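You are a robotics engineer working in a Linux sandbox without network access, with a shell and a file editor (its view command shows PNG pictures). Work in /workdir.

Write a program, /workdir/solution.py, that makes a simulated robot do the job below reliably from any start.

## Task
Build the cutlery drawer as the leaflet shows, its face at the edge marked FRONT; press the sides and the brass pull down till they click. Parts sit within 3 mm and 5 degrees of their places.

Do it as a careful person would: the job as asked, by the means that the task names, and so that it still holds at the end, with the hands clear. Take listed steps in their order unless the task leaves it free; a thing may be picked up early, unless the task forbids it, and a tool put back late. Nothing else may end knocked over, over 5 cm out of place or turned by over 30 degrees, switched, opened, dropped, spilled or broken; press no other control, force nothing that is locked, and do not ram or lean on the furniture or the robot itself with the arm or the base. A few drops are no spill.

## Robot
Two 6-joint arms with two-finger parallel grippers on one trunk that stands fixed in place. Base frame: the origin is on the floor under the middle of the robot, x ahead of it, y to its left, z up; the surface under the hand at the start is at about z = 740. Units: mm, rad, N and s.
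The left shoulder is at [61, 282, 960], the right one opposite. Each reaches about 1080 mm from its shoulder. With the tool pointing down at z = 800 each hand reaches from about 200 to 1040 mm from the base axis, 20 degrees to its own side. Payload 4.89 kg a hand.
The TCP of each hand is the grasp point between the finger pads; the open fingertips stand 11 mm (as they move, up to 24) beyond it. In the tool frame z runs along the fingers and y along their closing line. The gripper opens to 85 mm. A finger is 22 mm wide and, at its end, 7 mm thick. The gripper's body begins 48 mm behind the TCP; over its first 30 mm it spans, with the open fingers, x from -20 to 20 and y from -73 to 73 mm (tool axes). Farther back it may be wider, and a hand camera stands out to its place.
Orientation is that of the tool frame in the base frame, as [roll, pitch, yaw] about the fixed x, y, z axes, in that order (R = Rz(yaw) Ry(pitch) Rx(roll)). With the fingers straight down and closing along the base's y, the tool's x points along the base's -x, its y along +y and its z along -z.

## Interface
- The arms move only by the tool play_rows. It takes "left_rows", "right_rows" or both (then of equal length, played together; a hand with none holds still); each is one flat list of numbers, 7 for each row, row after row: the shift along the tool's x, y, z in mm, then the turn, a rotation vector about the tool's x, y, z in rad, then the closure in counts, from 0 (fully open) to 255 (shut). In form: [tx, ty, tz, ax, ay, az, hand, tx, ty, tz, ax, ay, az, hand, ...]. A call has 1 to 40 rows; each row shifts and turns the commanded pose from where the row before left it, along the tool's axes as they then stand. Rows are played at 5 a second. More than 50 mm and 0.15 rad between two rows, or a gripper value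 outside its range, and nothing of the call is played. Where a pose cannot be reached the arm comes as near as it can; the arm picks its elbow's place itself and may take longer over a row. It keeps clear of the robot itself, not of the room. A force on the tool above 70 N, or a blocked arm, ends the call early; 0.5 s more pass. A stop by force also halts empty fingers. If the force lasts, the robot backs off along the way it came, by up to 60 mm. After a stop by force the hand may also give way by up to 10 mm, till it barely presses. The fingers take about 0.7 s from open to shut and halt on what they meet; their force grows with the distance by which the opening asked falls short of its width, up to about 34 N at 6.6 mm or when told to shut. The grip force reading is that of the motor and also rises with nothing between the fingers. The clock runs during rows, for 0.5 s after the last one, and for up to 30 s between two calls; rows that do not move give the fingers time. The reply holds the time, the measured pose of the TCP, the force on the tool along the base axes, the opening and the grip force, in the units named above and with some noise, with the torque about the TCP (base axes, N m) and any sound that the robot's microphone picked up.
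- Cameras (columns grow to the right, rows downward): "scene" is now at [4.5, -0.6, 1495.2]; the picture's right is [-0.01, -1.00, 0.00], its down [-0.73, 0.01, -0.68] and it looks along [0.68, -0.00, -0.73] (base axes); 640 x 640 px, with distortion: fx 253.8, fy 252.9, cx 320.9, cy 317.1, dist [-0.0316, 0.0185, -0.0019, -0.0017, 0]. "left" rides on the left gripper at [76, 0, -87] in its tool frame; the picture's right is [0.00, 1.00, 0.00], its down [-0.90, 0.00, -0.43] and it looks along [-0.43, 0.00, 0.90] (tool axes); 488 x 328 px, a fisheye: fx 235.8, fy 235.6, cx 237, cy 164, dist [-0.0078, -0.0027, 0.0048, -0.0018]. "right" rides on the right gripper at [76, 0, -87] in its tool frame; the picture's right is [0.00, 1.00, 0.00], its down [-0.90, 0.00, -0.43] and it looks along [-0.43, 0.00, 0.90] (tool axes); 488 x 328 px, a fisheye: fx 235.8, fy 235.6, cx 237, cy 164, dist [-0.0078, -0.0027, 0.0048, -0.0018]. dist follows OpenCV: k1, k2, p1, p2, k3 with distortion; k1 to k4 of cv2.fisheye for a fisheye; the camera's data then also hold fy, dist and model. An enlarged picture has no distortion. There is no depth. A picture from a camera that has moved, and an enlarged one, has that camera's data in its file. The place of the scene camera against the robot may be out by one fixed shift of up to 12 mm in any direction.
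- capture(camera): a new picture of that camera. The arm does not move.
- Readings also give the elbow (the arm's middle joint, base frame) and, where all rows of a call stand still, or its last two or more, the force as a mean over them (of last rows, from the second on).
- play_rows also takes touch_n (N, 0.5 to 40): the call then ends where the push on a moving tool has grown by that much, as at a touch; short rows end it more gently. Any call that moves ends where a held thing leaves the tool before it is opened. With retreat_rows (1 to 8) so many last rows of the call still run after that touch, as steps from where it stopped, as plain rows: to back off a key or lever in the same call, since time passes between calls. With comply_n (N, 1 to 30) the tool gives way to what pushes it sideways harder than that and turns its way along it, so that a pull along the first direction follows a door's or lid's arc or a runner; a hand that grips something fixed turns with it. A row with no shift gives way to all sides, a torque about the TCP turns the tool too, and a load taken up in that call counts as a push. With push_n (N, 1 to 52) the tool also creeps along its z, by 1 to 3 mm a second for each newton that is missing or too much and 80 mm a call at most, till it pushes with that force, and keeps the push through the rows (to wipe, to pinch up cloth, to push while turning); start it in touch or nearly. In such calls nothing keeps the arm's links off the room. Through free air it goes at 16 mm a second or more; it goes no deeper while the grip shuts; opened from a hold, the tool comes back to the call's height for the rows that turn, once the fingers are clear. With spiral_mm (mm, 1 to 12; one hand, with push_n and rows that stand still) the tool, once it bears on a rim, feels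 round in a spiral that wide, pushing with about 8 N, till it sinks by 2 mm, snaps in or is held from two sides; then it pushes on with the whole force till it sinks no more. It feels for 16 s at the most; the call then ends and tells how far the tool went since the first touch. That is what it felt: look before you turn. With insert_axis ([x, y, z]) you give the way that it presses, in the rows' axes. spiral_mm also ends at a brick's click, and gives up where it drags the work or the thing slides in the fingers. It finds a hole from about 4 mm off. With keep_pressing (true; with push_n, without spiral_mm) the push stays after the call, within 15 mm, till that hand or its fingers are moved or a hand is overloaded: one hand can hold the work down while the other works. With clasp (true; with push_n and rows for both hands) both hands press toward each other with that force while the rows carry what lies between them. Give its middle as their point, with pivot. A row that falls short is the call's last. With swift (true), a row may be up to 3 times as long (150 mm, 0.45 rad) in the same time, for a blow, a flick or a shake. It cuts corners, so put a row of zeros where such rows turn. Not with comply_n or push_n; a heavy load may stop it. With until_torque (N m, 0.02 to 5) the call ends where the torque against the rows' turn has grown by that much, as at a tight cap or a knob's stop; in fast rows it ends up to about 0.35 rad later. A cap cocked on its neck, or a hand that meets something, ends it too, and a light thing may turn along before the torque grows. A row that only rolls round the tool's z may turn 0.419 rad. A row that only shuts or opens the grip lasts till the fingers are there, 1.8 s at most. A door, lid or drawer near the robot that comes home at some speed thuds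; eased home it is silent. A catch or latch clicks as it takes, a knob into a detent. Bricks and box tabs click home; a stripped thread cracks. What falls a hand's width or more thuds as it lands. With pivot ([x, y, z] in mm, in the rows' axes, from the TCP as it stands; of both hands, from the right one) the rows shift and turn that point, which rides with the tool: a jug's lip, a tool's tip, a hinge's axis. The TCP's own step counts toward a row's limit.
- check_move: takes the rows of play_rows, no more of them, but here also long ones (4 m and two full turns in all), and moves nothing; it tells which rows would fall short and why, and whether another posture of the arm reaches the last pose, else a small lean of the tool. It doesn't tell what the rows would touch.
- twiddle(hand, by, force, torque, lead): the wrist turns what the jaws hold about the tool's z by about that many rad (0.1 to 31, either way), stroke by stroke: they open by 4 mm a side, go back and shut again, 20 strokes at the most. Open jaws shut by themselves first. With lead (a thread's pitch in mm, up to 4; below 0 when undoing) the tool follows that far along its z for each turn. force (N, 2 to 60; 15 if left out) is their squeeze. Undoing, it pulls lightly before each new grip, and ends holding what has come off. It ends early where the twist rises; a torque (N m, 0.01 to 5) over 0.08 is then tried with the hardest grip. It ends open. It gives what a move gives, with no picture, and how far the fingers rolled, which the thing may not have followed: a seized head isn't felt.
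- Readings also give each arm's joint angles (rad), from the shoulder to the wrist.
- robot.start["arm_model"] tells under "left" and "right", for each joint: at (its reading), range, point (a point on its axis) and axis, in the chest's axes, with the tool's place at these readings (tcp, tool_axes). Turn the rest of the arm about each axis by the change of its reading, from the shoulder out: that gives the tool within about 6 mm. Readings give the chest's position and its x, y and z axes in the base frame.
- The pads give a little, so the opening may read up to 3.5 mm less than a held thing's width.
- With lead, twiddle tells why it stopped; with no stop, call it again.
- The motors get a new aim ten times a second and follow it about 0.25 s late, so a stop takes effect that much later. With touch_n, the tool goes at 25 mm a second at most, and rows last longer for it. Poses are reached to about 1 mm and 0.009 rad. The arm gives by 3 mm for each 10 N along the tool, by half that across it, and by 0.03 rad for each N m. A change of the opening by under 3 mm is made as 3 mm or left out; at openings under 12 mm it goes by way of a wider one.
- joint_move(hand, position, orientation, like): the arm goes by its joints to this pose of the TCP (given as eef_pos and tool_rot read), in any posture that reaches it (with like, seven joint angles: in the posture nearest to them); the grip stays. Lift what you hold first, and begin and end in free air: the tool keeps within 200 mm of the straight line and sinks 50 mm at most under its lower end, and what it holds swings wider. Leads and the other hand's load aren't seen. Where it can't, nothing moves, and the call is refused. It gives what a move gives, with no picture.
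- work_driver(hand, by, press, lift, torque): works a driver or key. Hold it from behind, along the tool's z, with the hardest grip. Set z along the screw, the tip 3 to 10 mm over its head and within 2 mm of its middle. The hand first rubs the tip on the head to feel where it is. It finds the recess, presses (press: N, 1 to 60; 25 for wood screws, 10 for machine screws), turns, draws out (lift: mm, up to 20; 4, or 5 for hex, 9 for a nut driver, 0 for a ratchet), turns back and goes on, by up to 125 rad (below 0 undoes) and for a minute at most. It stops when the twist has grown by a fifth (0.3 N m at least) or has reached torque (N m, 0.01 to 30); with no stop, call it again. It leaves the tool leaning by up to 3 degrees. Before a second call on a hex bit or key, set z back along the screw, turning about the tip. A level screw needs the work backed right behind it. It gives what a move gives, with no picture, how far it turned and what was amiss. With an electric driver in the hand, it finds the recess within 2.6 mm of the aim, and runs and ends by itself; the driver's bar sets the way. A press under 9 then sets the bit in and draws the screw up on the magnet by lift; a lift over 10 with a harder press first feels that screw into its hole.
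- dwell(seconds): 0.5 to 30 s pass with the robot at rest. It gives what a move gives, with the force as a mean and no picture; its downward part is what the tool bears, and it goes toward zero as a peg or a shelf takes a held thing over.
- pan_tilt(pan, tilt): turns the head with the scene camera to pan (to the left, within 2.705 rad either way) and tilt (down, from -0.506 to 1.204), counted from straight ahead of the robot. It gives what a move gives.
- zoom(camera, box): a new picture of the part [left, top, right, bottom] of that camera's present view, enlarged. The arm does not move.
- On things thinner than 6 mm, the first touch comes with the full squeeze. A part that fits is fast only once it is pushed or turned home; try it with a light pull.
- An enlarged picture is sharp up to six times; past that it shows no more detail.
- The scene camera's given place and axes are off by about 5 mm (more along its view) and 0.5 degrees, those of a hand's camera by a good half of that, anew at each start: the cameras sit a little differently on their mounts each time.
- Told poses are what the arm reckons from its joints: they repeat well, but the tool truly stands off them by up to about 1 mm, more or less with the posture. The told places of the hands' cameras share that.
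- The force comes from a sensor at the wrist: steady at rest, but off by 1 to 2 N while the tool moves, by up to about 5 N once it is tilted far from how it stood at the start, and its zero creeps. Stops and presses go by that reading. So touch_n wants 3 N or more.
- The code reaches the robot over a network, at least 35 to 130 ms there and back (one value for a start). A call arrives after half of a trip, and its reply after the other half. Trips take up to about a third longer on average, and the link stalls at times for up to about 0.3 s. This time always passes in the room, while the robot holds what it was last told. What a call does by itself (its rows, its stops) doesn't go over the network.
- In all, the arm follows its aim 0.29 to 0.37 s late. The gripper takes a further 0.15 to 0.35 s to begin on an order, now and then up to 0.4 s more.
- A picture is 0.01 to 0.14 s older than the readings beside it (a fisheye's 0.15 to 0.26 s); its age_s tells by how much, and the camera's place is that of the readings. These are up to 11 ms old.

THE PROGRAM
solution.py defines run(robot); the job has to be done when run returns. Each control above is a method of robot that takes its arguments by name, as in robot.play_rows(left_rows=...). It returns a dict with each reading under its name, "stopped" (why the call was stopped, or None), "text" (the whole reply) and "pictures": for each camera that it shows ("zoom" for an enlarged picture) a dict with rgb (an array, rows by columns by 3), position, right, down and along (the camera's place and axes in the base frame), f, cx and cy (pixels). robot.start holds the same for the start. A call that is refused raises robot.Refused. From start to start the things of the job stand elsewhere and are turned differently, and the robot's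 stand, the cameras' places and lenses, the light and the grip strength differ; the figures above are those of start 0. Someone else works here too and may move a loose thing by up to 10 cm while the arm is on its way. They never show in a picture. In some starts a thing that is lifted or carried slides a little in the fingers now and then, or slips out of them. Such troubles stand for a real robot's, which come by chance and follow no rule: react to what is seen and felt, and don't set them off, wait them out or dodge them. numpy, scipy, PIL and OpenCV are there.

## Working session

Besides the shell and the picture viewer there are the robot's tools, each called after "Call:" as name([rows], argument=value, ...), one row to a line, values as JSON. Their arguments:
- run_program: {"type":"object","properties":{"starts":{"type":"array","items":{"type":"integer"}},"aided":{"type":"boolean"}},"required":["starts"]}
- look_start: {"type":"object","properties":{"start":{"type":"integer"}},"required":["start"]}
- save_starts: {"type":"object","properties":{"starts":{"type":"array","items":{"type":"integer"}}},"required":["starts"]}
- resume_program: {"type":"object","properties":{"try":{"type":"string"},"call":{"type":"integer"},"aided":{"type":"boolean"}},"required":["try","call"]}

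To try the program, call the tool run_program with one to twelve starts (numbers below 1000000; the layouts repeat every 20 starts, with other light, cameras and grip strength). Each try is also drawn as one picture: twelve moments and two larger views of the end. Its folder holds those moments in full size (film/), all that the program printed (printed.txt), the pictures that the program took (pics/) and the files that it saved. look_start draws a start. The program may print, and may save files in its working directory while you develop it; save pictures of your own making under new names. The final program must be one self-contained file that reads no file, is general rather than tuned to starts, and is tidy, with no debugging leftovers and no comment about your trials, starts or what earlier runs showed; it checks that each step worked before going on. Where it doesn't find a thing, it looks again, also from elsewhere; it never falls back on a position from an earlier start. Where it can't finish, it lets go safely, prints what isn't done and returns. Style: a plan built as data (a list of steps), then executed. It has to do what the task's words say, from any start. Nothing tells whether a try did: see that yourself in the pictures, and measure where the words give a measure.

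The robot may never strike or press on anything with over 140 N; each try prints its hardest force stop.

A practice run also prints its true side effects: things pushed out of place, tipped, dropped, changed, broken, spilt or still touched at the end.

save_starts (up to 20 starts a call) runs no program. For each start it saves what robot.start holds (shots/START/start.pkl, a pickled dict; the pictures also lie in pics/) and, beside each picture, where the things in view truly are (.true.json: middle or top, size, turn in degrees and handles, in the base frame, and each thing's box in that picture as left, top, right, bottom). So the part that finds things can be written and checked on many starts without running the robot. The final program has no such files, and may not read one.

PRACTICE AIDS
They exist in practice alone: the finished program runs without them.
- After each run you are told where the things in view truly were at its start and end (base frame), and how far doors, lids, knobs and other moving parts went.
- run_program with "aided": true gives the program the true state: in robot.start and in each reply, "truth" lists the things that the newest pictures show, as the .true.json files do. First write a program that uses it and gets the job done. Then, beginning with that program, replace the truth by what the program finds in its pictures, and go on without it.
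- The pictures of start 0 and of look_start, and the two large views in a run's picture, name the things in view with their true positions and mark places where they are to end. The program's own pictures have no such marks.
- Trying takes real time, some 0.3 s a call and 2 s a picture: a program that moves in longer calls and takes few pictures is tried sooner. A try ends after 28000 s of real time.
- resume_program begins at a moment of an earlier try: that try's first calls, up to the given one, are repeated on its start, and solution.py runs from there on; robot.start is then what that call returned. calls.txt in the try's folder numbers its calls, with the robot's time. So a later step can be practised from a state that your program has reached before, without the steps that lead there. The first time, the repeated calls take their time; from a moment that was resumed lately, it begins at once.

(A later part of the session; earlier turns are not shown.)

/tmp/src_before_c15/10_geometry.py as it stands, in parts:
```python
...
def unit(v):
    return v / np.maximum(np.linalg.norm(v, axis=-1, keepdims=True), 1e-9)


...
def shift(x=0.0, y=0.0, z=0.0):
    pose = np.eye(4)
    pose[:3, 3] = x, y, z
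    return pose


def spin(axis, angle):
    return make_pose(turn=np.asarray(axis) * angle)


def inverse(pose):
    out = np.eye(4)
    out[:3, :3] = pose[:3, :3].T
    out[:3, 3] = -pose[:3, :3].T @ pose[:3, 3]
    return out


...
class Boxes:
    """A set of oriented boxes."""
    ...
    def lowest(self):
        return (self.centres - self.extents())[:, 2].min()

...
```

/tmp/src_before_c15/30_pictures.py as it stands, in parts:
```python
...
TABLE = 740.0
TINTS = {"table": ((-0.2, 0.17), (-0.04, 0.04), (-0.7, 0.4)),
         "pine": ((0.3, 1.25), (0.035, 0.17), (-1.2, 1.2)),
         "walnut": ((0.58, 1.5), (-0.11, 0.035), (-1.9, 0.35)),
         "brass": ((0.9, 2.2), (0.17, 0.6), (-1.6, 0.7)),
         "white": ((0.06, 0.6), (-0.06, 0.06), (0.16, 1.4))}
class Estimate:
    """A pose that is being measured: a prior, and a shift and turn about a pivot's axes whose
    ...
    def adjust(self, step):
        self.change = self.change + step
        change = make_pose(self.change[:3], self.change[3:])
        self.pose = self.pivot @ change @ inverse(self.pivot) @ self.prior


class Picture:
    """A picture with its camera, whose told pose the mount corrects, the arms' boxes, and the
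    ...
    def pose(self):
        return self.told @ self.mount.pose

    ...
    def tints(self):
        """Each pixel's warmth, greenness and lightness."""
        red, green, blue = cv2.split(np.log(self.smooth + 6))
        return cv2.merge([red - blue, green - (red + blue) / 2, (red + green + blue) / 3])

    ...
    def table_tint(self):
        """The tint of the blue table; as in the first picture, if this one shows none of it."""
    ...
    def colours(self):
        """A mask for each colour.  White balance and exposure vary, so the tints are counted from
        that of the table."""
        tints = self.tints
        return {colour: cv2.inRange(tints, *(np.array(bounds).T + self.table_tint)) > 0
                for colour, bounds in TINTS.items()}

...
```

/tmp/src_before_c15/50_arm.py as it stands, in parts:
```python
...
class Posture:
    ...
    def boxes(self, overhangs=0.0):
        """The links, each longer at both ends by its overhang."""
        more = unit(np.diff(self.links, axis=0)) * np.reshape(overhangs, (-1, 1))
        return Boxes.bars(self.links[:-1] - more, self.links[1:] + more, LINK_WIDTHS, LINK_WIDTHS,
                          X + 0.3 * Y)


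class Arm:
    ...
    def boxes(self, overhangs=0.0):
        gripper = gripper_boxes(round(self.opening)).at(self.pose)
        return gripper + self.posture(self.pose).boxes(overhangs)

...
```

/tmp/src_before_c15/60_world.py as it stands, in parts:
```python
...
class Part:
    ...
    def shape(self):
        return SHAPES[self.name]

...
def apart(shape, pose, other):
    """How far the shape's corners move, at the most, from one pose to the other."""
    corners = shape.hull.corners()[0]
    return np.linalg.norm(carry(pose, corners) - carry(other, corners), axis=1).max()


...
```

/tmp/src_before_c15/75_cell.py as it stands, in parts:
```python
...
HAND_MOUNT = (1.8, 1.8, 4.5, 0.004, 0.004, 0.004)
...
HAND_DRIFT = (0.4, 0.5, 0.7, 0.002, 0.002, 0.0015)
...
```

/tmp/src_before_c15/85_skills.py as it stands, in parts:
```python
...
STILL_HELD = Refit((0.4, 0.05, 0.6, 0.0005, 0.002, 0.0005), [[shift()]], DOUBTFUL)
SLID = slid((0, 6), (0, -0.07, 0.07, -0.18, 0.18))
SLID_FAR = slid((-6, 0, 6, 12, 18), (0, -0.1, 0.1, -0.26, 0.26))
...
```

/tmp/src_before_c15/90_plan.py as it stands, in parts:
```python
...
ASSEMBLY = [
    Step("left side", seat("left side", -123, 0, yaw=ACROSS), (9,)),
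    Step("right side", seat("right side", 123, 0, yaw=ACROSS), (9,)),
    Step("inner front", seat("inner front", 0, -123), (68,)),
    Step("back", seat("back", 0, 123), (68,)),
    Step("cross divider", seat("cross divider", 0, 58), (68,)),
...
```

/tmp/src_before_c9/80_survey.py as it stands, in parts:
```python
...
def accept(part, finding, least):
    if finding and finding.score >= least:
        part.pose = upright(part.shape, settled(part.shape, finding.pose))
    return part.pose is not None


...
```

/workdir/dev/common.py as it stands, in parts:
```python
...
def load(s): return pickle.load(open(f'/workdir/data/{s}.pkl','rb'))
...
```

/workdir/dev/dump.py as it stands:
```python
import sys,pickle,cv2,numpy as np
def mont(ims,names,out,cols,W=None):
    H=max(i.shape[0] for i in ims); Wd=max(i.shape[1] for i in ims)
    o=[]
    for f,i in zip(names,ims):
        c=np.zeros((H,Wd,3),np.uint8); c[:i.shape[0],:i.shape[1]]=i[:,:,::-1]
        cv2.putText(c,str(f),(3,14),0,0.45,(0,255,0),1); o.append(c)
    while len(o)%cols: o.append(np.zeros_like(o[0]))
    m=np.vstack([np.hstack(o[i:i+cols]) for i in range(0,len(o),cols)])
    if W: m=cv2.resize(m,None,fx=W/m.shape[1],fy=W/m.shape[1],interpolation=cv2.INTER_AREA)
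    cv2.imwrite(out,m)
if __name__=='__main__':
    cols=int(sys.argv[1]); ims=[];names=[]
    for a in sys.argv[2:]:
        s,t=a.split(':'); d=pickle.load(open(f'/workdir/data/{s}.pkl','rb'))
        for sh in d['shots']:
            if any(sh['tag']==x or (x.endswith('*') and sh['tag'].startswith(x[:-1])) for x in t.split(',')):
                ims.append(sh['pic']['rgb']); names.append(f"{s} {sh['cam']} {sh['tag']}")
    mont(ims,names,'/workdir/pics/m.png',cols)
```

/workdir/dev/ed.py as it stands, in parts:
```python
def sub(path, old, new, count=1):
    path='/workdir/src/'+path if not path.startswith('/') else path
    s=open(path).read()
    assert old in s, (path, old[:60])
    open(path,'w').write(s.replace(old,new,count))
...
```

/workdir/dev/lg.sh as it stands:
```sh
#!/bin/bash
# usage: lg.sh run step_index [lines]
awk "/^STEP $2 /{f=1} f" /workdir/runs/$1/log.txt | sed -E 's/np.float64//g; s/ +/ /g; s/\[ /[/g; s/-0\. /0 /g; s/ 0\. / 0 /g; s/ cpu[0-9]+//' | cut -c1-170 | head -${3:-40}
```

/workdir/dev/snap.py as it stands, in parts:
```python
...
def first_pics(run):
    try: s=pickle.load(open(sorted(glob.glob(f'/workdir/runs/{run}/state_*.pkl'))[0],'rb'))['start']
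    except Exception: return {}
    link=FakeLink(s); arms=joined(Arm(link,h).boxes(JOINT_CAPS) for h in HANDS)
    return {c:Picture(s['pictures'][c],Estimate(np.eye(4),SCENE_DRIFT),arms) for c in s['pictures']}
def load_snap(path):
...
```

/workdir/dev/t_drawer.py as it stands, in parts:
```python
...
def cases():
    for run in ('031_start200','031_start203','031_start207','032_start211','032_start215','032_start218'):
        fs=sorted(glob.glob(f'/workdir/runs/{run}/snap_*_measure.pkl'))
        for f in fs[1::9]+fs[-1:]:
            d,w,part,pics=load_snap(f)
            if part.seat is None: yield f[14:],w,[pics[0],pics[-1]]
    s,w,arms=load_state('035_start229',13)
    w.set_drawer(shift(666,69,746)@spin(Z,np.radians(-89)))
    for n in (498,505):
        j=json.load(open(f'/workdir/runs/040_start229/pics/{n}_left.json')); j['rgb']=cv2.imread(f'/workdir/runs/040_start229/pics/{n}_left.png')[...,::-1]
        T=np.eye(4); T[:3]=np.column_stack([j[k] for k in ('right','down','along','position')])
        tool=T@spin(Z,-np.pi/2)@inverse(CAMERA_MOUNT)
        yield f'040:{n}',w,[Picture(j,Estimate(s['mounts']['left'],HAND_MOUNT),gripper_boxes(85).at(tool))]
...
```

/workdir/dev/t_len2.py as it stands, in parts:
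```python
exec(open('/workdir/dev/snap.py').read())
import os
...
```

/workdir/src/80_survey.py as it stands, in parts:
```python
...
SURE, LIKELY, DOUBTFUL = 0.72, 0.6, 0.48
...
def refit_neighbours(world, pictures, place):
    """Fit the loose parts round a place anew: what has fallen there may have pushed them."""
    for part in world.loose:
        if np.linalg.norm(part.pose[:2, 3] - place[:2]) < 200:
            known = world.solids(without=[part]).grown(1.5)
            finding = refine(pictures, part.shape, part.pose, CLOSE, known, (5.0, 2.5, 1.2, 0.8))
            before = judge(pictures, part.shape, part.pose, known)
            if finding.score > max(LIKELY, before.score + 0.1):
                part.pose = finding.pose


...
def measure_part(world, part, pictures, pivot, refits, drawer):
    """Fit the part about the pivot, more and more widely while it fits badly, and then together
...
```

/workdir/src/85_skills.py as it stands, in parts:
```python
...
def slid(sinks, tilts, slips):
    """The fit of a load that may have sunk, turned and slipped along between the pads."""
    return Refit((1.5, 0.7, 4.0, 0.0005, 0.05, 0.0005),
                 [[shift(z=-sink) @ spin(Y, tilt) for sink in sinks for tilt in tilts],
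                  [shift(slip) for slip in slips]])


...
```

```bash
cd /workdir && export OMP_NUM_THREADS=1 OPENBLAS_NUM_THREADS=1; cat > dev/t_len3.py <<'E'
exec(open('/workdir/dev/snap.py').read())
import os,time
def log(*a): pass
OLD=slid((-6, 0, 6, 12, 18), (0, -0.1, 0.1, -0.26, 0.26), (0,-2.5,2.5))
rng=np.random.default_rng(0)
def go(f,far,off=0):
    d,w,part,pics=load_snap(f)
    tool=min(d['tools'],key=lambda t:np.linalg.norm(t[:3,3]-part.pose[:3,3]))
    if np.linalg.norm(tool[:3,3]-part.pose[:3,3])>85 or abs(inverse(tool)@part.pose)[1,3]>15 or part.boxes().lowest()<TABLE+15: return None
    m=Estimate(pics[0].mount.pose,HAND_DRIFT)
    for p in pics:
        if p.cam!='scene': p.mount=m
    pivot = tool @ shift(z=6) @ spin(Y, np.arctan2(tool[2, 0], tool[2, 2]))
    edge=abs(tool[:3,1]@unit(pics[-1].eye-part.pose[:3,3]))<0.4 and part.shape.half[1]<10
    if off and edge: return None
    part.pose=pivot@shift(off)@inverse(pivot)@part.pose
    t=time.time(); r=measure_part(w,part,pics,pivot,([STILL_HELD] if edge else [])+[SLID,far],[])
    return part,r,edge,time.time()-t
for run in sys.argv[1:]:
    for f in sorted(glob.glob(f'/workdir/runs/{run}/snap_*_measure.pkl')):
        a=go(f,OLD)
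        if not a: continue
        b=go(f,SLID_FAR) if a[1]<0.8 else a
        out=[run[-3:],os.path.basename(f)[5:8],a[0].name.replace(' ','_'),int(a[2]),'%.2f %.2f %.1f'%(a[1],b[1],apart(a[0].shape,a[0].pose,b[0].pose)),'%.1f %.1f'%(a[3],b[3])]
        if rng.random()<0.25 and not a[2]:
            off=rng.choice((-1,1))*rng.uniform(6,40); c=go(f,SLID_FAR,off)
            out+=['%.0f %.2f %.1f'%(off,c[1],apart(a[0].shape,c[0].pose,b[0].pose))]
        print(*out,flush=True)
E
(timeout 1700 python3 dev/t_len3.py $(ls runs | grep -E '^(042)') > /tmp/len1.txt 2>&1 &); timeout 1700 python3 dev/t_len3.py $(ls -r runs | grep -E '^(043)') > /tmp/len2.txt 2>&1; sleep 45; cat /tmp/len1.txt /tmp/len2.txt | wc -l; cat /tmp/len1.txt /tmp/len2.txt | awk '$7>1.0' | head -40;  cat /tmp/len1.txt /tmp/len2.txt | awk '{a+=$8;b+=$9} NF==12{n++; if($12>3)w++} END{print n,w,a,b}'
```

```text
606
248 179 right_side 0 0.72 0.73 2.5 0.9 1.5
248 300 long_divider 0 0.52 0.71 28.2 0.7 1.2
248 304 long_divider 1 0.46 0.60 27.8 0.7 1.3
248 314 long_divider 0 0.53 0.72 24.9 0.8 1.2
248 318 long_divider 1 0.48 0.58 24.1 0.7 1.2
248 327 long_divider 0 0.52 0.72 22.3 0.8 1.3 29 0.75 3.0
248 331 long_divider 1 0.44 0.61 23.0 0.8 1.3
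248 340 long_divider 0 0.52 0.71 23.3 0.8 1.2
248 344 long_divider 1 0.46 0.59 22.0 0.8 1.2
248 353 long_divider 0 0.53 0.72 19.1 0.7 1.2
248 366 long_divider 0 0.54 0.74 18.4 0.7 1.2
248 379 long_divider 0 0.59 0.74 13.5 0.9 1.3
248 392 long_divider 0 0.56 0.72 12.0 0.8 1.2 24 0.73 1.1
248 411 long_divider 0 0.62 0.74 6.2 0.7 1.2
248 424 long_divider 0 0.66 0.78 8.3 0.7 1.2
248 437 long_divider 0 0.64 0.75 7.1 0.8 1.3
248 450 long_divider 0 0.63 0.76 4.9 0.8 1.2
240 346 long_divider 0 0.74 0.74 1.6 0.8 1.2 18 0.73 0.4
116 18 248 308
```

```bash
cd /workdir && cat /tmp/len1.txt /tmp/len2.txt | awk 'NF==12 && $12>3 {print $1,$2,$3,$5,"off",$10,"rating",$11,"err",$12}'
```

```text
230 495 pull 0.79 off 24 rating 0.35 err 21.2
231 319 short_divider 0.67 off 20 rating 0.39 err 26.4
231 431 pull 0.74 off 27 rating 0.29 err 26.4
232 365 short_divider 0.61 off 36 rating 0.32 err 39.5
233 099 right_side 0.87 off 31 rating 0.65 err 18.6
235 343 short_divider 0.62 off 23 rating 0.30 err 26.0
235 530 till 0.82 off -9 rating 0.59 err 4.9
246 939 till 0.87 off 14 rating 0.60 err 17.7
249 556 till 0.87 off -34 rating 0.43 err 21.1
248 558 short_divider 0.58 off 36 rating 0.25 err 35.3
248 669 pull 0.73 off 20 rating 0.31 err 18.6
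248 673 pull 0.74 off -9 rating 0.55 err 5.2
247 464 pull 0.75 off 35 rating 0.37 err 16.9
245 372 short_divider 0.68 off 26 rating 0.33 err 24.2
242 434 pull 0.77 off 39 rating 0.27 err 53.2
239 395 short_divider 0.66 off -25 rating 0.41 err 15.2
238 349 short_divider 0.64 off 14 rating 0.38 err 15.1
238 424 pull 0.74 off -30 rating 0.69 err 3.1
```

```bash
cd /workdir && bash dev/lg.sh 043_start244 1 32 | sed 's/ err None//g'| cut -c1-130; echo; bash dev/lg.sh 043_start236 13 22 | sed 's/ err None//g'| cut -c1-130;  echo; bash dev/lg.sh 042_start249 1 30 | sed 's/ err None//g'| cut -c1-130 | tail -16
```

```text
STEP 1 #89 
[266s #89] prepare
site [-96. 0.]
[266s #89] park cross divider
[266s #89] pick cross divider
 scores ((0.86), (0.86))
 confirm [-1.3 -0.7 0 0. 0 -2.9]
 scores ((0.87), (0.84))
 confirm [0.2 0.1 0 0 0 0.3]
[287s #100] set_down right 
 part 0.83 [0.8 0.9 -3.2 -0.1 -0.1 -0.3]
[300s #108] drag bottom 
 drawer 0.36
SETBACK the drawer isn't where it was
[320s #118] get_clear
[320s #118] prepare
 drawer 0.63
site [-12. -20.]
[322s #120] drag bottom 
 drawer 0.65
STEP 2 #129 left side
[338s #129] build_in left side
[338s #129] pick left side
 scores ((0.85), (0.85))
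 confirm [1.6 -0.1 0 0. 0 -1.1]
 scores ((0.86), (0.84))
 confirm [0. -0.3 0 0 0 -0.5]
transfer left 0.029400301727162
[358s #141] insert left left side 
 drawer 0.93
 part 0.87 [-0.6 -0.1 0.4 -0.1 1. 0.5] drawer [-0.4 0.5 1.2]
 drawer 0.94

STEP 13 #438 pull
[699s #438] build_in pull
[699s #438] park pull
[699s #438] park pull
SETBACK no hand can take the pull to its seat
[699s #438] get_clear
[699s #438] build_in pull
[699s #438] find pull
[699s #438] look_for pull 
 found [((0.65), 136), ((0.64), 134), ((0.65), 137)]
 at [776.13 402.06 746.79] up [0.02 -0.01 1. ]
 found [((0.69), 311), ((0.68), 304), ((0.69), 308)]
 at [776.48 402.34 745.69] up [0.01 -0.04 1. ]
[734s #450] pick pull
 scores ((0.76), (0.76))
 confirm [-0.9 0 0. 0 0 -3.6]
 scores ((0.78), (0.77))
 confirm [0 0.2 0 0 0 2.2]
transfer left 0.33947111533213675
[769s #461] insert left pull 
 drawer 0.55
 part 0.74 [-1.4 0.1 0 0 33.1 0.1] drawer [-0.5 -1.5 0.7]

[178s #68] get_clear
[178s #68] prepare
site [12. 40.]
[178s #68] drag bottom 
 drawer 0.91
STEP 2 #77 left side
[195s #77] build_in left side
[195s #77] pick left side
 scores ((0.86), (0.86))
 confirm [0.7 0 0 0. 0 -0.2]
 scores ((0.86), (0.85))
 confirm [-0.2 -0.3 0 0 0 -0.2]
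transfer left 0.007508784164994798
[209s #86] insert left left side 
 drawer 0.95
 part 0.84 [0.1 0 0.3 0 -2.5 0.8] drawer [0.4 0.2 -1.4]
```

```bash
cd /workdir && export OMP_NUM_THREADS=1 OPENBLAS_NUM_THREADS=1; grep -n "^11[0-9]\|^12[0-9]" runs/043_start244/calls.txt | cut -c1-100 | head -20; ls runs/043_start244/pics | grep -E "^(11|12)" ; python3 - <<'E'
exec(open('/workdir/dev/common.py').read())
s=pickle.load(open('/workdir/runs/043_start236/state_13.pkl','rb'))
names=['bottom']+[x.part for x in ASSEMBLY]+['leaflet']
for n,(p,se,l) in zip(names,s['parts']):
    if n=='pull': print(n,p.round(2))
E
sed -n 1,60p dev/common.py | grep -n "^def "
```

```text
110:110 306.4 s play_rows
111:111 307.5 s play_rows
112:112 309.3 s play_rows
113:113 314.5 s play_rows
114:114 315.8 s play_rows
115:115 316.9 s play_rows
116:116 318.5 s play_rows
117:117 320.4 s play_rows
118:118 320.5 s capture
119:119 321.7 s play_rows
120:120 321.7 s capture
121:121 326.4 s play_rows
122:122 327.8 s play_rows
123:123 329.6 s play_rows
124:124 331.9 s play_rows
125:125 333.1 s play_rows
126:126 334.2 s play_rows
127:127 335.7 s play_rows
128:128 337.5 s play_rows
129:129 337.6 s capture
111_right.json
111_right.png
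114_right.json
114_right.png
122_right.json
122_right.png
123_zoom.json
123_zoom.png
pull [[  0.05  -1.    -0.02 776.  ]
 [  1.     0.05  -0.01 402.94]
 [  0.01  -0.02   1.   745.65]
 [  0.     0.     0.     1.  ]]
5:def log(*a): pass
7:def true_parts(truth):
20:def load(s): return pickle.load(open(f'/workdir/data/{s}.pkl','rb'))
21:def draw(sightings,up=1,img=None):
29:def sumboxes(l):
33:def pics_of(d,mounts):
39:def new_mounts():
42:def calibrated(s):
57:def true_world(s):
```

```bash
cd /workdir && python3 -c "
import cv2,numpy as np
ims=[cv2.imread(f'runs/043_start244/pics/{n}_right.png') for n in (111,114,122)]
cv2.imwrite('pics/v.png',np.hstack(ims))"; ls runs/043_start244/pics | sed -n '60,100p' | grep png | tr '\n' ' '
```

```text
069_right.png 070_zoom.png 071_zoom.png 077_left.png 078_zoom.png 079_zoom.png 084_left.png 085_zoom.png 086_zoom.png 089_left.png 090_zoom.png 091_zoom.png 097_right.png 102_left.png 104_left.png 106_left.png 111_right.png 114_right.png 122_right.png 123_zoom.png 138_right.png 
```

View /workdir/pics/v.png

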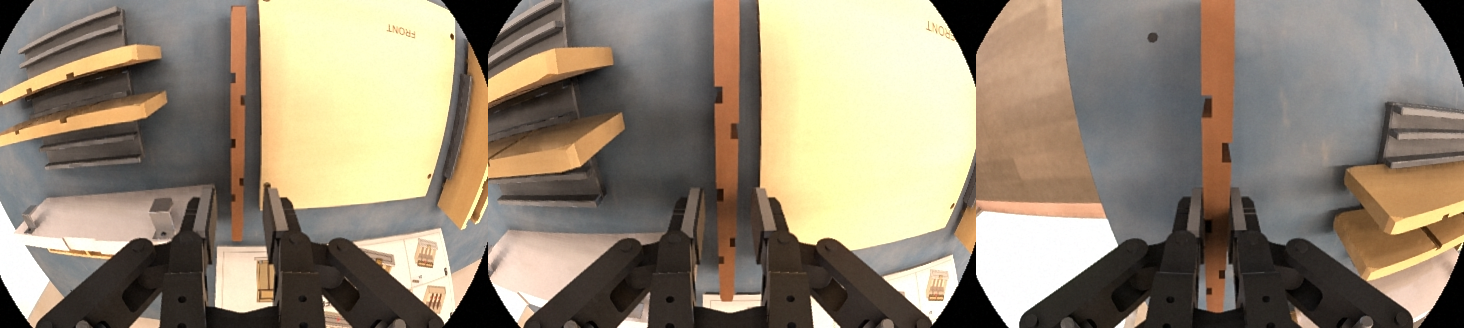

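```bash
cd /workdir && ls runs/043_start244/pics | grep png | awk -F_ '$1>=124 && $1<=160' | tr '\n' ' '; sed -n 1,135p src/30_pictures.py
```

```text
138_right.png 140_right.png 150_right.png 157_left.png 159_left.png # ---------------------------------------------------------------------------------------------
# Pictures, and the fit of shapes to them
# ---------------------------------------------------------------------------------------------

TABLE = 740.0
TINTS = {"table": ((-0.2, 0.17), (-0.04, 0.04), (-0.7, 0.4)),
         "pine": ((0.3, 1.25), (0.035, 0.17), (-1.2, 1.2)),
         "walnut": ((0.58, 1.5), (-0.11, 0.035), (-1.9, 0.35)),
         "brass": ((0.9, 2.2), (0.17, 0.6), (-1.6, 0.7)),
         "white": ((0.06, 0.6), (-0.06, 0.06), (0.16, 1.4))}


class Estimate:
    """A pose that is being measured: a prior, and a shift and turn about a pivot's axes whose
    expected sizes are the spread."""

    def __init__(self, prior, spread, pivot=None):
        self.prior, self.spread = prior, np.array(spread, float)
        self.pivot = shift(*prior[:3, 3]) if pivot is None else pivot
        self.change, self.pose = np.zeros(6), prior

    def adjust(self, step):
        self.change = self.change + step
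        change = make_pose(self.change[:3], self.change[3:])
        self.pose = self.pivot @ change @ inverse(self.pivot) @ self.prior


class Picture:
    """A picture with its camera, whose told pose the mount corrects, the arms' boxes, and the
    same camera's first picture."""

    def __init__(self, data, mount, arms, first=None):
        self.rgb, self.mount, self.arms, self.first = data["rgb"], mount, arms, first
        self.told = np.eye(4)
        self.told[:3] = np.column_stack([data[k] for k in ("right", "down", "along", "position")])
        self.focal = np.array([data["f"], data.get("fy", data["f"])])
        self.centre = np.array([data["cx"], data["cy"]]) - 0.5
        self.fisheye = data["dist"] if data.get("model") == "fisheye" else None
        self.size = np.array(self.rgb.shape[1::-1])
        self.explained = np.zeros(self.rgb.shape[:2], np.uint8)

    @property
    def pose(self):
        return self.told @ self.mount.pose

    @property
    def eye(self):
        return self.pose[:3, 3]

    def project(self, points):
        local = carry(inverse(self.pose), points)
        if self.fisheye is None:
            return self.centre + self.focal * local[..., :2] / np.maximum(local[..., 2:], 1.0)
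        radius = np.hypot(local[..., :1], local[..., 1:2]) + 1e-9
        angle = np.arctan2(radius, local[..., 2:])
        bent = angle * np.polyval([*self.fisheye[::-1], 1], np.minimum(angle, 1.3) ** 2)
        return self.centre + self.focal * local[..., :2] * bent / radius

    def rays(self, pixels):
        flat = (pixels - self.centre) / self.focal
        depth = np.ones(flat.shape[:-1] + (1,))
        if self.fisheye is not None:
            angle = np.linalg.norm(flat, axis=-1, keepdims=True) + 1e-9
            depth = angle / np.tan(angle)
        return unit(np.concatenate([flat, depth], -1)) @ self.pose[:3, :3].T

    def shows(self, pixels, margin=4):
        u, v = pixels[..., 0], pixels[..., 1]
        width, height = self.size - 1 - margin
        inside = (u > margin) & (u < width) & (v > margin) & (v < height)
        if self.fisheye is None:
            return inside
        return inside & (np.hypot(u - self.centre[0], v - self.centre[1]) < self.focal[0] - margin)

    def scale(self, points):
        """Pixels for each mm at these points."""
        local = carry(inverse(self.pose), points)
        distance = local[..., 2] if self.fisheye is None else np.linalg.norm(local, axis=-1)
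        return self.focal[0] / np.maximum(distance, 20.0)

    @staticmethod
    def sample(image, pixels):
        """The image at rows of pixels."""
        return cv2.remap(image, pixels.astype(np.float32), None, cv2.INTER_LINEAR,
                         borderMode=cv2.BORDER_REPLICATE)

    def at_points(self, image, points):
        """The image at the pixels that show the points."""
        columns, rows = np.clip(np.int32(self.project(points) + 0.5), 0, self.size - 1).T
        return image[rows, columns]

    @property
    def smooth(self):
        return cv2.GaussianBlur(self.rgb.astype(np.float32), (0, 0), 0.8)

    @cached_property
    def slopes(self):
        """The structure tensor (xx, xy, yy) of the colours, and the brightness."""
        smooth = self.smooth
        dx, dy = (cv2.Sobel(smooth, -1, *order, scale=1 / 8) for order in ((1, 0), (0, 1)))
        return np.dstack([values.mean(2) for values in (dx * dx, dx * dy, dy * dy, smooth)])

    @cached_property
    def grain(self):
        """The contrast that mere noise has in this picture."""
        xx, _, yy, brightness = cv2.split(self.slopes[::3, ::3])
        return np.percentile((np.sqrt(xx + yy) / (brightness + 40))[brightness > 50], 40)

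    @property
    def tints(self):
        """Each pixel's warmth, greenness and lightness."""
        red, green, blue = cv2.split(np.log(self.smooth + 6))
        return cv2.merge([red - blue, green - (red + blue) / 2, (red + green + blue) / 3])

    @cached_property
    def table_tint(self):
        """The tint of the blue table; as in the first picture, if this one shows none of it."""
        spots = np.mgrid[450:1100:10, -650:650:10, TABLE:TABLE + 1].reshape(3, -1).T
        spots = spots[self.shows(self.project(spots))]
        pixels = self.project(spots[~self.arms.hide(self.eye, spots)])
        seen = self.tints[tuple(pixels.astype(int).T[::-1])]
        seen = seen[seen[:, 2] > 3.9] if np.any(seen[:, 2] > 3.9) else self.tints.reshape(-1, 3)
        tint = np.median(seen[seen[:, 0] < np.percentile(seen[:, 0], 15) + 0.12], 0)
        if self.first and tint[0] > self.first.table_tint[0] + 0.09:
            return self.first.table_tint
        return tint

    @cached_property
    def colours(self):
        """A mask for each colour.  White balance and exposure vary, so the tints are counted from
        that of the table."""
        tints = self.tints
        return {colour: cv2.inRange(tints, *(np.array(bounds).T + self.table_tint)) > 0
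                for colour, bounds in TINTS.items()}
```

```bash
cd /workdir && python3 -c "
import cv2,numpy as np
ims=[cv2.imread(f'runs/043_start244/pics/{n}_right.png') for n in (138,140,150)]
cv2.imwrite('pics/v.png',np.hstack(ims))"
```

```text
(no output)
```

View /workdir/pics/v.png

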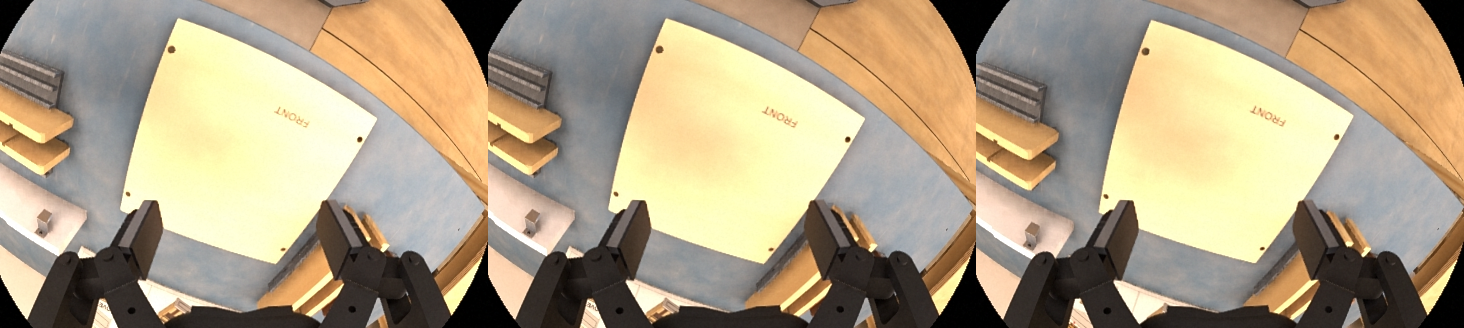

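```bash
cd /workdir && export OMP_NUM_THREADS=1 OPENBLAS_NUM_THREADS=1; cat runs/043_start244/pics/138_right.json | head -c 600; python3 - <<'E'
exec(open('/workdir/dev/snap.py').read())
import json
def pic(run,n,cam):
    d=json.load(open(f'/workdir/runs/{run}/pics/{n}_{cam}.json')); d['rgb']=cv2.imread(f'/workdir/runs/{run}/pics/{n}_{cam}.png')[...,::-1].copy(); return d
d=pic('043_start244',138,'right'); print(d.keys())
s=pickle.load(open('/workdir/runs/043_start244/state_01.pkl','rb'))
dd={k:(np.array(v) if isinstance(v,list) else v) for k,v in d.items()}
for k in ('f','cx','cy'):
    print(k,dd.get(k))
p=Picture(dd,Estimate(s['mounts']['right'],HAND_MOUNT),Boxes(),first_pics('043_start244')['right'])
print(p.table_tint)
for u,v in ((180,30),(350,130),(280,240),(220,150),(140,190),(250,60)):
    print(p.rgb[v,u],(p.tints[v,u]-p.table_tint).round(2),[c for c,m in p.colours.items() if m[v,u]])
E
```

```text
{"position": [625.4, -152.3, 1007.1], "right": [-0.4287, 0.9035, -0.0003], "down": [0.8151, 0.3869, 0.4311], "along": [0.3896, 0.1846, -0.9023], "f": 235.8, "cx": 237.0, "cy": 164.0, "fy": 235.6, "dist": [-0.0078, -0.0027, 0.0048, -0.0018], "model": "fisheye", "age_s": 0.236}dict_keys(['position', 'right', 'down', 'along', 'f', 'cx', 'cy', 'fy', 'dist', 'model', 'age_s', 'rgb'])
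f 235.8
cx 237.0
cy 164.0
[-0.   -0.    5.17]
[255 255 195] [0.27 0.14 0.3 ] []
[255 255 232] [0.09 0.05 0.36] ['white']
[254 255 194] [0.26 0.13 0.31] []
[253 241 171] [0.37 0.15 0.25] ['pine']
[255 255 213] [0.17 0.09 0.34] []
[255 254 209] [0.19 0.1  0.33] []
```

```bash
cd /workdir && export OMP_NUM_THREADS=1 OPENBLAS_NUM_THREADS=1; python3 - <<'E'
exec(open('dev/ed.py').read())
sub('30_pictures.py','''        that of the table."""
        tints = self.tints
        return {colour: cv2.inRange(tints, *(np.array(bounds).T + self.table_tint)) > 0
                for colour, bounds in TINTS.items()}
''','''        that of the table, and pine or white may be burnt out."""
        tints, burnt = self.tints, self.smooth > 250
        masks = {colour: cv2.inRange(tints, *(np.array(bounds).T + self.table_tint)) > 0
                 for colour, bounds in TINTS.items()}
        masks["pine"] |= burnt[..., 0] & (tints[..., 1] > self.table_tint[1] + 0.03)
        masks["white"] |= burnt[..., 2]
        return masks
''')
sub('80_survey.py','''            if finding.score > max(LIKELY, before.score + 0.1):
                part.pose = finding.pose
''','''            world.accept(part, finding, max(LIKELY, before.score + 0.1))
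''')
E
cat dev/t_find3.py | head -30; cat dev/cmp_find.py; ls /tmp/*new5* /tmp/find* 2>/dev/null | head
```

```text
# regression: search_around on the first look_for after each drop.  args: TAG 0|1
exec(open('/workdir/dev/snap.py').read())
out={}
for run,seq in pickle.load(open('/workdir/data/findset.pkl','rb'))[int(sys.argv[2])::2]:
    prev=None
    for n in seq[:3]:
        d,w,part,pics=load_snap(f'{run}:{n}'); t=time.process_time()
        r=search_around(w,part,pics,d['last'],*([prev] if search_around.__code__.co_argcount>4 else [])); prev=r
        out[f'{run}:{n}']=(part.name,r and r.score,r and r.pose,time.process_time()-t)
pickle.dump(out,open(f'/tmp/find_{sys.argv[1]}_{sys.argv[2]}.pkl','wb'))
exec(open('/workdir/dev/common.py').read())
L=lambda t:{**pickle.load(open(f'/tmp/find_{t}_0.pkl','rb')),**pickle.load(open(f'/tmp/find_{t}_1.pkl','rb'))}
A,B=L(sys.argv[1]),L(sys.argv[2]); print(len(A),np.mean([v[3] for v in A.values()]),np.mean([v[3] for v in B.values()]))
for k in sorted(A):
    a,b=A[k],B[k]
    if a[2] is None or b[2] is None:
        if (a[2] is None)!=(b[2] is None): print(k,a[:2],b[:2])
        continue
    S=SHAPES[a[0]]; dist=apart(S,nearest_alike(S,a[2],b[2]),b[2])
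    if dist>3 or abs(a[1]-b[1])>0.05: print(k,a[0],'%.2f %.2f'%(a[1],b[1]),round(dist),a[2][:3,3].round(0),a[2][2,:3].round(1),b[2][:3,3].round(0),b[2][2,:3].round(1))
/tmp/find_a_0.pkl
/tmp/find_a_1.pkl
/tmp/find_b_0.pkl
/tmp/find_b_1.pkl
/tmp/find_base_0.pkl
/tmp/find_base_1.pkl
/tmp/find_new2_0.pkl
/tmp/find_new2_1.pkl
/tmp/find_new3_0.pkl
/tmp/find_new3_1.pkl
```

```bash
cd /workdir && export OMP_NUM_THREADS=1 OPENBLAS_NUM_THREADS=1; (nohup python3 dev/t_find3.py new6 0 > /tmp/f0.txt 2>&1 &); (nohup python3 dev/t_find3.py new6 1 > /tmp/f1.txt 2>&1 &); cat src/00_head.py src/10_geometry.py; sed -n 140,280p src/30_pictures.py
```

```text
"""Build the cutlery drawer of the leaflet with two arms.

The parts are found by fitting their edges to the cameras' pictures.  Every grasp and every
way is planned against box models of the parts and of the gripper.  Lengths are in mm, angles
in rad, and a pose is a 4 x 4 matrix in the robot's base frame.
"""
import copy
import itertools
from dataclasses import dataclass, replace
from functools import cached_property, lru_cache

import cv2
import numpy as np
from scipy.spatial.transform import Rotation

HANDS = ("left", "right")


class Setback(Exception):
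    """Something did not go as planned; the step may be tried again."""


# ---------------------------------------------------------------------------------------------
# Poses and boxes
# ---------------------------------------------------------------------------------------------

X, Y, Z = np.eye(3)


def unit(v):
    return v / np.maximum(np.linalg.norm(v, axis=-1, keepdims=True), 1e-9)


def make_pose(place=(0, 0, 0), turn=(0, 0, 0)):
    """The pose with this origin and this rotation vector."""
    pose = np.eye(4)
    pose[:3, :3] = cv2.Rodrigues(np.array(turn, float))[0]
    pose[:3, 3] = place
    return pose


def shift(x=0.0, y=0.0, z=0.0):
    pose = np.eye(4)
    pose[:3, 3] = x, y, z
    return pose


def spin(axis, angle):
    return make_pose(turn=np.asarray(axis) * angle)


def inverse(pose):
    out = np.eye(4)
    out[:3, :3] = pose[:3, :3].T
    out[:3, 3] = -pose[:3, :3].T @ pose[:3, 3]
    return out


def carry(pose, points):
    """Points of a pose's own frame, in the frame that the pose is given in."""
    return np.asarray(points) @ pose[:3, :3].T + pose[:3, 3]


def rotation_vector(pose):
    return Rotation.from_matrix(pose[:3, :3]).as_rotvec()


def difference(pose, reference):
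    """Shift and turn that lead from the reference to the pose, in the reference's axes."""
    step = inverse(reference) @ pose
    return np.r_[step[:3, 3], rotation_vector(step)]


def heading(pose):
    return np.arctan2(pose[1, 0], pose[0, 0])


def wrap(angle):
    return (angle + np.pi) % (2 * np.pi) - np.pi


def moved_to(pose, place):
    out = pose.copy()
    out[:3, 3] = place
    return out


def level(pose):
    """The pose without its tilt."""
    return shift(*pose[:3, 3]) @ spin(Z, heading(pose))


def within(region, points):
    """Which points lie over the rectangle, given by its least and its greatest x and y."""
    return np.all((points[..., :2] > region[0]) & (points[..., :2] < region[1]), -1)


class Boxes:
    """A set of oriented boxes."""

    CORNERS = np.array(list(itertools.product((-1.0, 1.0), repeat=3)))

    def __init__(self, centres=(), axes=(), halves=()):
        self.centres = np.reshape(centres, (-1, 3))
        self.axes = np.reshape(axes, (-1, 3, 3))
        self.halves = np.reshape(halves, (-1, 3))

    @classmethod
    def spans(cls, *spans):
        """Boxes given as (x0, x1, y0, y1, z0, z1)."""
        ends = np.array(spans, float).reshape(-1, 3, 2)
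        return cls(ends.mean(2), np.tile(np.eye(3), (len(ends), 1, 1)), np.ptp(ends, axis=2) / 2)

    @classmethod
    def bars(cls, starts, ends, widths, depths, side=X):
        """Boxes that run from the starts to the ends; their depth lies toward the side."""
        starts, ends = np.array(starts, float), np.array(ends, float)
        along = unit(ends - starts)
        across = unit(np.cross(along, side))
        halves = np.broadcast_arrays(np.linalg.norm(ends - starts, axis=1), widths, depths)
        return cls((starts + ends) / 2, np.stack([along, across, np.cross(along, across)], 2),
                   np.transpose(halves) / 2)

    def __len__(self):
        return len(self.centres)

    def __add__(self, other):
        return Boxes(np.r_[self.centres, other.centres], np.r_[self.axes, other.axes],
                     np.r_[self.halves, other.halves])

    def __getitem__(self, which):
        return Boxes(self.centres[which], self.axes[which], self.halves[which])

    def at(self, pose):
        return Boxes(carry(pose, self.centres), pose[:3, :3] @ self.axes, self.halves)

    def grown(self, margin):
        return Boxes(self.centres, self.axes, np.maximum(self.halves + margin, 0.01))

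    def corners(self):
        local = self.CORNERS * self.halves[:, None]
        return self.centres[:, None] + local @ self.axes.transpose(0, 2, 1)

    def extents(self):
        """Half sizes along the axes of the frame."""
        return (np.abs(self.axes) @ self.halves[..., None])[..., 0]

    def lowest(self):
        return (self.centres - self.extents())[:, 2].min()

    def gap(self, other, enough=40.0):
        """A lower bound on the distance to the other boxes; negative where they overlap."""
        apart = (np.abs(self.centres[:, None] - other.centres)
                 - self.extents()[:, None] - other.extents()).max(2)
        i, j = np.nonzero(apart < enough)
        if not len(i):
            return enough
        a, b = self.axes[i].transpose(0, 2, 1), other.axes[j].transpose(0, 2, 1)
        crossed = unit(np.cross(a[:, :, None], b[:, None]).reshape(-1, 9, 3))
        lines = np.concatenate([a, b, crossed], 1)
        gaps = (np.abs(lines @ (self.centres[i] - other.centres[j])[..., None])
                - np.abs(lines @ self.axes[i]) @ self.halves[i][..., None]
                - np.abs(lines @ other.axes[j]) @ other.halves[j][..., None])[..., 0]
        gaps[np.linalg.norm(lines, axis=2) < 0.5] = -np.inf
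        return min(gaps.max(1).min(), enough)

    def contain(self, points):
        """Which of the points lie inside a box."""
        local = ((points[:, None] - self.centres)[:, :, None] @ self.axes)[:, :, 0]
        return (np.abs(local) < self.halves).all(2).any(1)

    def depths(self, eye, rays):
        """How far each ray, a unit vector from the eye, goes till it meets a box."""
        depths = np.full(len(rays), np.inf)
        offsets = self.centres - eye
        misses = (offsets ** 2).sum(1) - np.maximum(rays @ offsets.T, 0) ** 2
        i, j = np.nonzero(misses < (self.halves ** 2).sum(1))
        start = -(offsets[:, None] @ self.axes)[:, 0][j]
        ways = (rays[i, None] @ self.axes[j])[:, 0]
        ways[np.abs(ways) < 1e-9] = 1e-9
        first, second = (-self.halves[j] - start) / ways, (self.halves[j] - start) / ways
        enters, leaves = np.minimum(first, second).max(1), np.maximum(first, second).min(1)
        met = (enters < leaves) & (enters > 0)
        np.minimum.at(depths, i[met], enters[met])
        return depths

    def hide(self, eye, points):
        """Which of the points the boxes hide from the eye."""
        return self.depths(eye, unit(points - eye)) < np.linalg.norm(points - eye, axis=1)


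    def ridges(self):
        """The pixels on thin edges, the direction across each, and for each of eight directions
        the distance from every pixel to the nearest edge that runs so, in quarter pixels."""
        xx, xy, yy, brightness = np.moveaxis(cv2.GaussianBlur(self.slopes, (0, 0), 0.7), 2, 0)
        contrast = np.sqrt(np.hypot(xx - yy, 2 * xy)) / (brightness + 40)
        angle = np.arctan2(2 * xy, xx - yy) / 2
        across = np.dstack([np.cos(angle), np.sin(angle)])
        pixels = np.dstack(np.meshgrid(*map(np.arange, self.size)))
        on_edge = (contrast > 0.008 + 1.6 * self.grain) & (self.explained == 0)
        for side in (-1, 1):
            on_edge &= contrast >= self.sample(contrast, pixels + side * across)
        near = [np.abs(wrap(2 * angle - k * np.pi / 4)) < 0.75 for k in range(8)]
        distances = (cv2.distanceTransform(np.uint8(~(on_edge & n)), cv2.DIST_L2, 3) for n in near)
        quarters = [np.uint8(4 * np.minimum(distance, 63) + 0.5) for distance in distances]
        return pixels[on_edge], across[on_edge], np.array(quarters)

    def without(self, edges, boxes, printed):
        """A copy in which the edges of these boxes, and all on the printed ones, don't count."""
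        other, (width, height) = copy.copy(self), self.size
        other.explained = np.uint8((self.depths(printed) < self.depths(boxes))[:height, :width])
        edges = self.visible(edges, boxes.grown(-1.2))
        strokes = self.project(edges.points[:, None] + [[-2], [2]] * edges.tangents[:, None])
        for stroke, scale in zip(np.int32(strokes + 0.5), self.scale(edges.points)):
            cv2.line(other.explained, *stroke, 1, int(2.5 + 2 * scale))
        vars(other).pop("ridges", None)
        return other

    def depths(self, boxes):
        """For every pixel, how far away the nearest of the boxes or the arms is."""
        pixels = np.dstack(np.meshgrid(*(np.arange(2, n + 2, 4) for n in self.size)))
        depths = (boxes + self.arms).depths(self.eye, self.rays(pixels).reshape(-1, 3))
        depths = np.float32(np.minimum(depths, 1e4)).reshape(pixels.shape[:2])
        return cv2.erode(depths, np.ones((3, 3), np.uint8)).repeat(4, 0).repeat(4, 1)

    def on_level(self, pixels, heights):
        """The points at these heights that the pixels show."""
        rays = self.rays(pixels)
        return self.eye + rays * (heights - self.eye[2]) / np.minimum(rays[..., 2:], -0.05)

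    def visible(self, edges, blockers):
        """The edge points that this picture should show."""
        toward = unit(self.eye - edges.points)
        widths = (edges.normals @ toward[..., None]).max((1, 2)) * self.scale(edges.points)
        end_on = np.abs((edges.tangents * toward).sum(1)) > 0.97
        edges = edges[(widths > 2.5) & ~end_on & self.shows(self.project(edges.points))]
        nearer = edges.points + 1.5 * unit(self.eye - edges.points)
        return edges[~(blockers + self.arms).hide(self.eye, nearer)]

    def match(self, edges, reach):
        """Look across each edge point, as far as the reach, for the picture's own edge.

        Gives the direction across, how far along it that edge lies in pixels, and how clear
        it is, from 0 to 1."""
        pixels = self.project(edges.points)
        along = unit(self.project(edges.points + edges.tangents) - pixels)
        across = np.c_[-along[:, 1], along[:, 0]]
        limit = np.clip(reach * self.scale(edges.points), 1.5, 40)[:, None]
        steps = np.arange(-np.ceil(limit.max()) - 1, np.ceil(limit.max()) + 2)
        line = pixels[:, None] + steps[:, None] * across[:, None]
        xx, xy, yy, brightness = np.moveaxis(
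            sum(self.sample(self.slopes, line + k * along[:, None]) for k in (-1, 0, 1)) / 3, 2, 0)
        nx, ny = across[:, :1], across[:, 1:]
        crossing = xx * nx * nx + 2 * xy * nx * ny + yy * ny * ny
        strength = np.sqrt(np.maximum(crossing - 2 * (xx + yy - crossing), 0))
        before, here, after = strength[:, :-2], strength[:, 1:-1], strength[:, 2:]
        contrast = here / (brightness[:, 1:-1] + 40)
        clarity = np.clip((contrast - self.grain) / (0.008 + self.grain), 0, 1)
        clarity *= (here >= before) & (here > after) & (np.abs(steps[1:-1]) <= limit + 0.5)
        best = (clarity * contrast ** 0.5 * np.exp(-1.5 * (steps[1:-1] / limit) ** 2)).argmax(1)
        before, here, after, clarity = (values[np.arange(len(best)), best]
                                        for values in (before, here, after, clarity))
        fraction = 0.5 * (after - before) / np.maximum(2 * here - before - after, 1e-6)
        return across, steps[1:-1][best] + np.clip(fraction, -0.5, 0.5), clarity


@dataclass
class Sighting:
    """A shape that is to be fitted to a picture, with the boxes that may hide it."""
    picture: Picture
    shape: Shape
    estimate: Estimate
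    blockers: Boxes

    def visible(self):
        """The edge points to look for, in the shape's own frame."""
        pose = self.estimate.pose
        blockers = self.blockers + self.shape.boxes.grown(-1.2).at(pose)
        return self.picture.visible(self.shape.edges.at(pose), blockers).at(inverse(pose))

    def support(self):
        """The visible edge points, and how well the picture bears out each one."""
        edges = self.visible().at(self.estimate.pose)
        if not len(edges.points):
            return edges, np.zeros(0)
        _, offsets, clarity = self.picture.match(edges, 1.0)
        allowed = np.hypot(0.8, 0.45 * self.picture.scale(edges.points))
        return edges, clarity * np.exp(-0.5 * (offsets / allowed) ** 2)

    def equations(self, edges, reach, unknowns):
        """Weighted rows and right sides of the linear system that moves edges onto edges."""
        picture = self.picture
        edges = edges.at(self.estimate.pose)
        across, offsets, clarity = picture.match(edges, reach)
        pixels, scale = picture.project(edges.points), picture.scale(edges.points)
        slope = np.column_stack([((picture.project(edges.points + 0.1 * axis) - pixels)
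                                  * across).sum(1) * 10 for axis in np.eye(3)])
        rows = np.zeros((len(offsets), 6 * len(unknowns)))
        for estimate, pivot, sign in ((self.estimate, self.estimate.pivot, 1),
                                      (picture.mount, picture.told, -1)):
            if estimate in unknowns:
                local = slope @ pivot[:3, :3]
                lever = carry(inverse(pivot), edges.points) - estimate.change[:3]
                first = 6 * unknowns.index(estimate)
                rows[:, first:first + 6] = sign * np.c_[local, np.cross(lever, local)]
        tolerance = np.hypot(0.5, 0.35 * reach * scale)
        weights = np.sqrt(clarity) / (1 + (offsets / tolerance) ** 2) / np.hypot(1.0, 0.6 * scale)
        return rows * weights[:, None], offsets * weights


def fit(sightings, unknowns, reaches=(3.0, 1.5, 0.8)):
    """Adjust the unknown estimates till the shapes' edges lie on those of the pictures.

    Returns how far each unknown's six numbers may still be off."""
    firmness = 1 / np.concatenate([estimate.spread for estimate in unknowns]) ** 2
    for reach in reaches:
        seen = [(sighting, sighting.visible()) for sighting in sightings]
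        for _ in range(3):
            matrix = np.diag(firmness)
            side = -firmness * np.concatenate([estimate.change for estimate in unknowns])
            for sighting, edges in seen:
                if len(edges.points):
                    rows, offsets = sighting.equations(edges, reach, unknowns)
                    matrix += rows.T @ rows
                    side += rows.T @ offsets
            for estimate, step in zip(unknowns, np.linalg.solve(matrix, side).reshape(-1, 6)):
                estimate.adjust(step)
    return np.sqrt(np.diag(np.linalg.inv(matrix))).reshape(-1, 6)
```

```bash
cd /workdir && cat > dev/unused.py <<'E'
import ast,re,subprocess,collections
src=subprocess.run("cat src/[0-9]*.py | grep -v '^ *log('",shell=True,capture_output=True,text=True,cwd='/workdir').stdout
t=ast.parse(src)
used=collections.Counter()
for n in ast.walk(t):
    if isinstance(n,ast.Name) and isinstance(n.ctx,ast.Load): used[n.id]+=1
    if isinstance(n,ast.Attribute) and isinstance(n.ctx,ast.Load): used[n.attr]+=1
for n in ast.walk(t):
    if isinstance(n,(ast.FunctionDef,ast.ClassDef)) and not used[n.name] and not n.name.startswith('__'): print('unused def',n.name)
    if isinstance(n,ast.Attribute) and isinstance(n.ctx,ast.Store) and not used[n.attr]: print('unused attr',n.attr)
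    if isinstance(n,ast.FunctionDef):
        loads={m.id for m in ast.walk(n) if isinstance(m,ast.Name) and isinstance(m.ctx,ast.Load)}
        for a in n.args.args:
            if a.arg not in loads and a.arg not in('self','cls'): print('unused arg',n.name,a.arg)
        for m in ast.walk(n):
            if isinstance(m,ast.Name) and isinstance(m.ctx,ast.Store) and m.id not in loads and m.id!='_': print('unused local',n.name,m.id)
for n in t.body:
    if isinstance(n,ast.Assign):
        for m in ast.walk(n.targets[0]):
            if isinstance(m,ast.Name) and not used[m.id]: print('unused const',m.id)
for i,l in enumerate(src.split('\n')):
    if len(l)>100: print('long',i,l)
E
python3 dev/unused.py; grep -n "= fit(\|return fit(" src/*.py
```

```text
unused def run
```

```bash
cd /workdir && python3 - <<'E'
exec(open('dev/ed.py').read())
sub('30_pictures.py','''    """Adjust the unknown estimates till the shapes' edges lie on those of the pictures.

    Returns how far each unknown's six numbers may still be off."""
''','''    """Adjust the unknown estimates till the shapes' edges lie on those of the pictures."""
''')
sub('30_pictures.py','''                estimate.adjust(step)
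    return np.sqrt(np.diag(np.linalg.inv(matrix))).reshape(-1, 6)
''','''                estimate.adjust(step)
''')
E
cat dev/x_drop.py; for r in $(ls runs | grep ^033); do echo "== $r $(grep -c DROP runs/$r/log.txt)"; grep SETBACK runs/$r/log.txt | tail -12 | sort | uniq -c | sort -rn | head -3 | cut -c1-110; done
```

```text
# ---- practice only: let parts fall while they are carried, to exercise the recovery ----
DROP = dict(rng=None, done=set(), chance={'face': 0.9, 'pull': 0.5, 'till': 0.6}, other=0.3)
_play0 = Arm.play
def _play_drop(self, poses, **options):
    if DROP['rng'] is None:
        DROP['rng'] = np.random.default_rng(int(abs(self.link.readings['right_eef_pos'][0] * 1000 + CELL[0].overview.eye[2] * 77)))
    rng, part = DROP['rng'], self.load
    if part and not options and len(poses) >= 5 and id(part) not in DROP['done'] and len(CELL[0].world.loose) < 14:
        DROP['done'].add(id(part))
        if rng.random() < DROP['chance'].get(part.name, DROP['other']):
            k = int(rng.integers(1, len(poses)))
            poses = (poses + poses[-1:] * 3)[:k + 2]
            rows, aims = self.rows(poses[-40:])
            for row in rows[-3:]: row[6] = int(255 * (1 - (self.grasp.width + 7) / 85))
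            self.link.call('play_rows', **{f'{self.side}_rows': sum(rows, [])})
            self.aim = self.pose
            self.link.call('play_rows', **{f'{self.side}_rows': [0, 0, 0, 0, 0, 0, 255]})
            log('   TESTDROP', part.name, (self.pose @ self.hold)[:3, 3], 'opening', self.opening)
            self.follow_load('')
            return None
    return _play0(self, poses, **options)
Arm.play = _play_drop
ATTEMPTS = 7
== 033_start30 3
      6 SETBACK no hand can take the back to its seat
      1 SETBACK the left side slipped out of the left hand
      1 SETBACK the inner front slipped out of the right hand
== 033_start31 4
      6 SETBACK the right hand fell short of its goal
      1 SETBACK the pull slipped out of the left hand
      1 SETBACK the long divider slipped out of the left hand
== 033_start32 3
      6 SETBACK no hand can take the short divider to its seat
      1 SETBACK the short divider slipped out of the left hand
      1 SETBACK the long divider slipped out of the left hand
== 033_start33 3
      6 SETBACK the back isn't to be seen
      1 SETBACK the left side slipped out of the left hand
      1 SETBACK the inner front slipped out of the right hand
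== 033_start34 1
      6 SETBACK no hand can take the face to its seat
      1 SETBACK the face slipped out of the right hand
== 033_start35 1
      6 SETBACK no hand can take the short divider to its seat
      1 SETBACK the short divider slipped out of the left hand
== 033_start36 1
      6 SETBACK no hand can take the left side to its seat
      1 SETBACK the left side slipped out of the left hand
== 033_start37 1
      6 SETBACK the right hand got no hold of the left side
      1 SETBACK the left side slipped out of the left hand
== 033_start38 1
      6 SETBACK the cross divider isn't to be seen
      1 SETBACK the cross divider slipped out of the right hand
== 033_start39 4
      6 SETBACK the pull isn't where it was
      1 SETBACK the pull slipped out of the left hand
      1 SETBACK the long divider slipped out of the left hand
```

```bash
cd /workdir && for i in $(seq 57); do pgrep -f t_find3 >/dev/null || break; sleep 10; done; ls -la /tmp/find_new6* ; cat /tmp/f0.txt /tmp/f1.txt
```

```text
ls: cannot access '/tmp/find_new6*': No such file or directory
```

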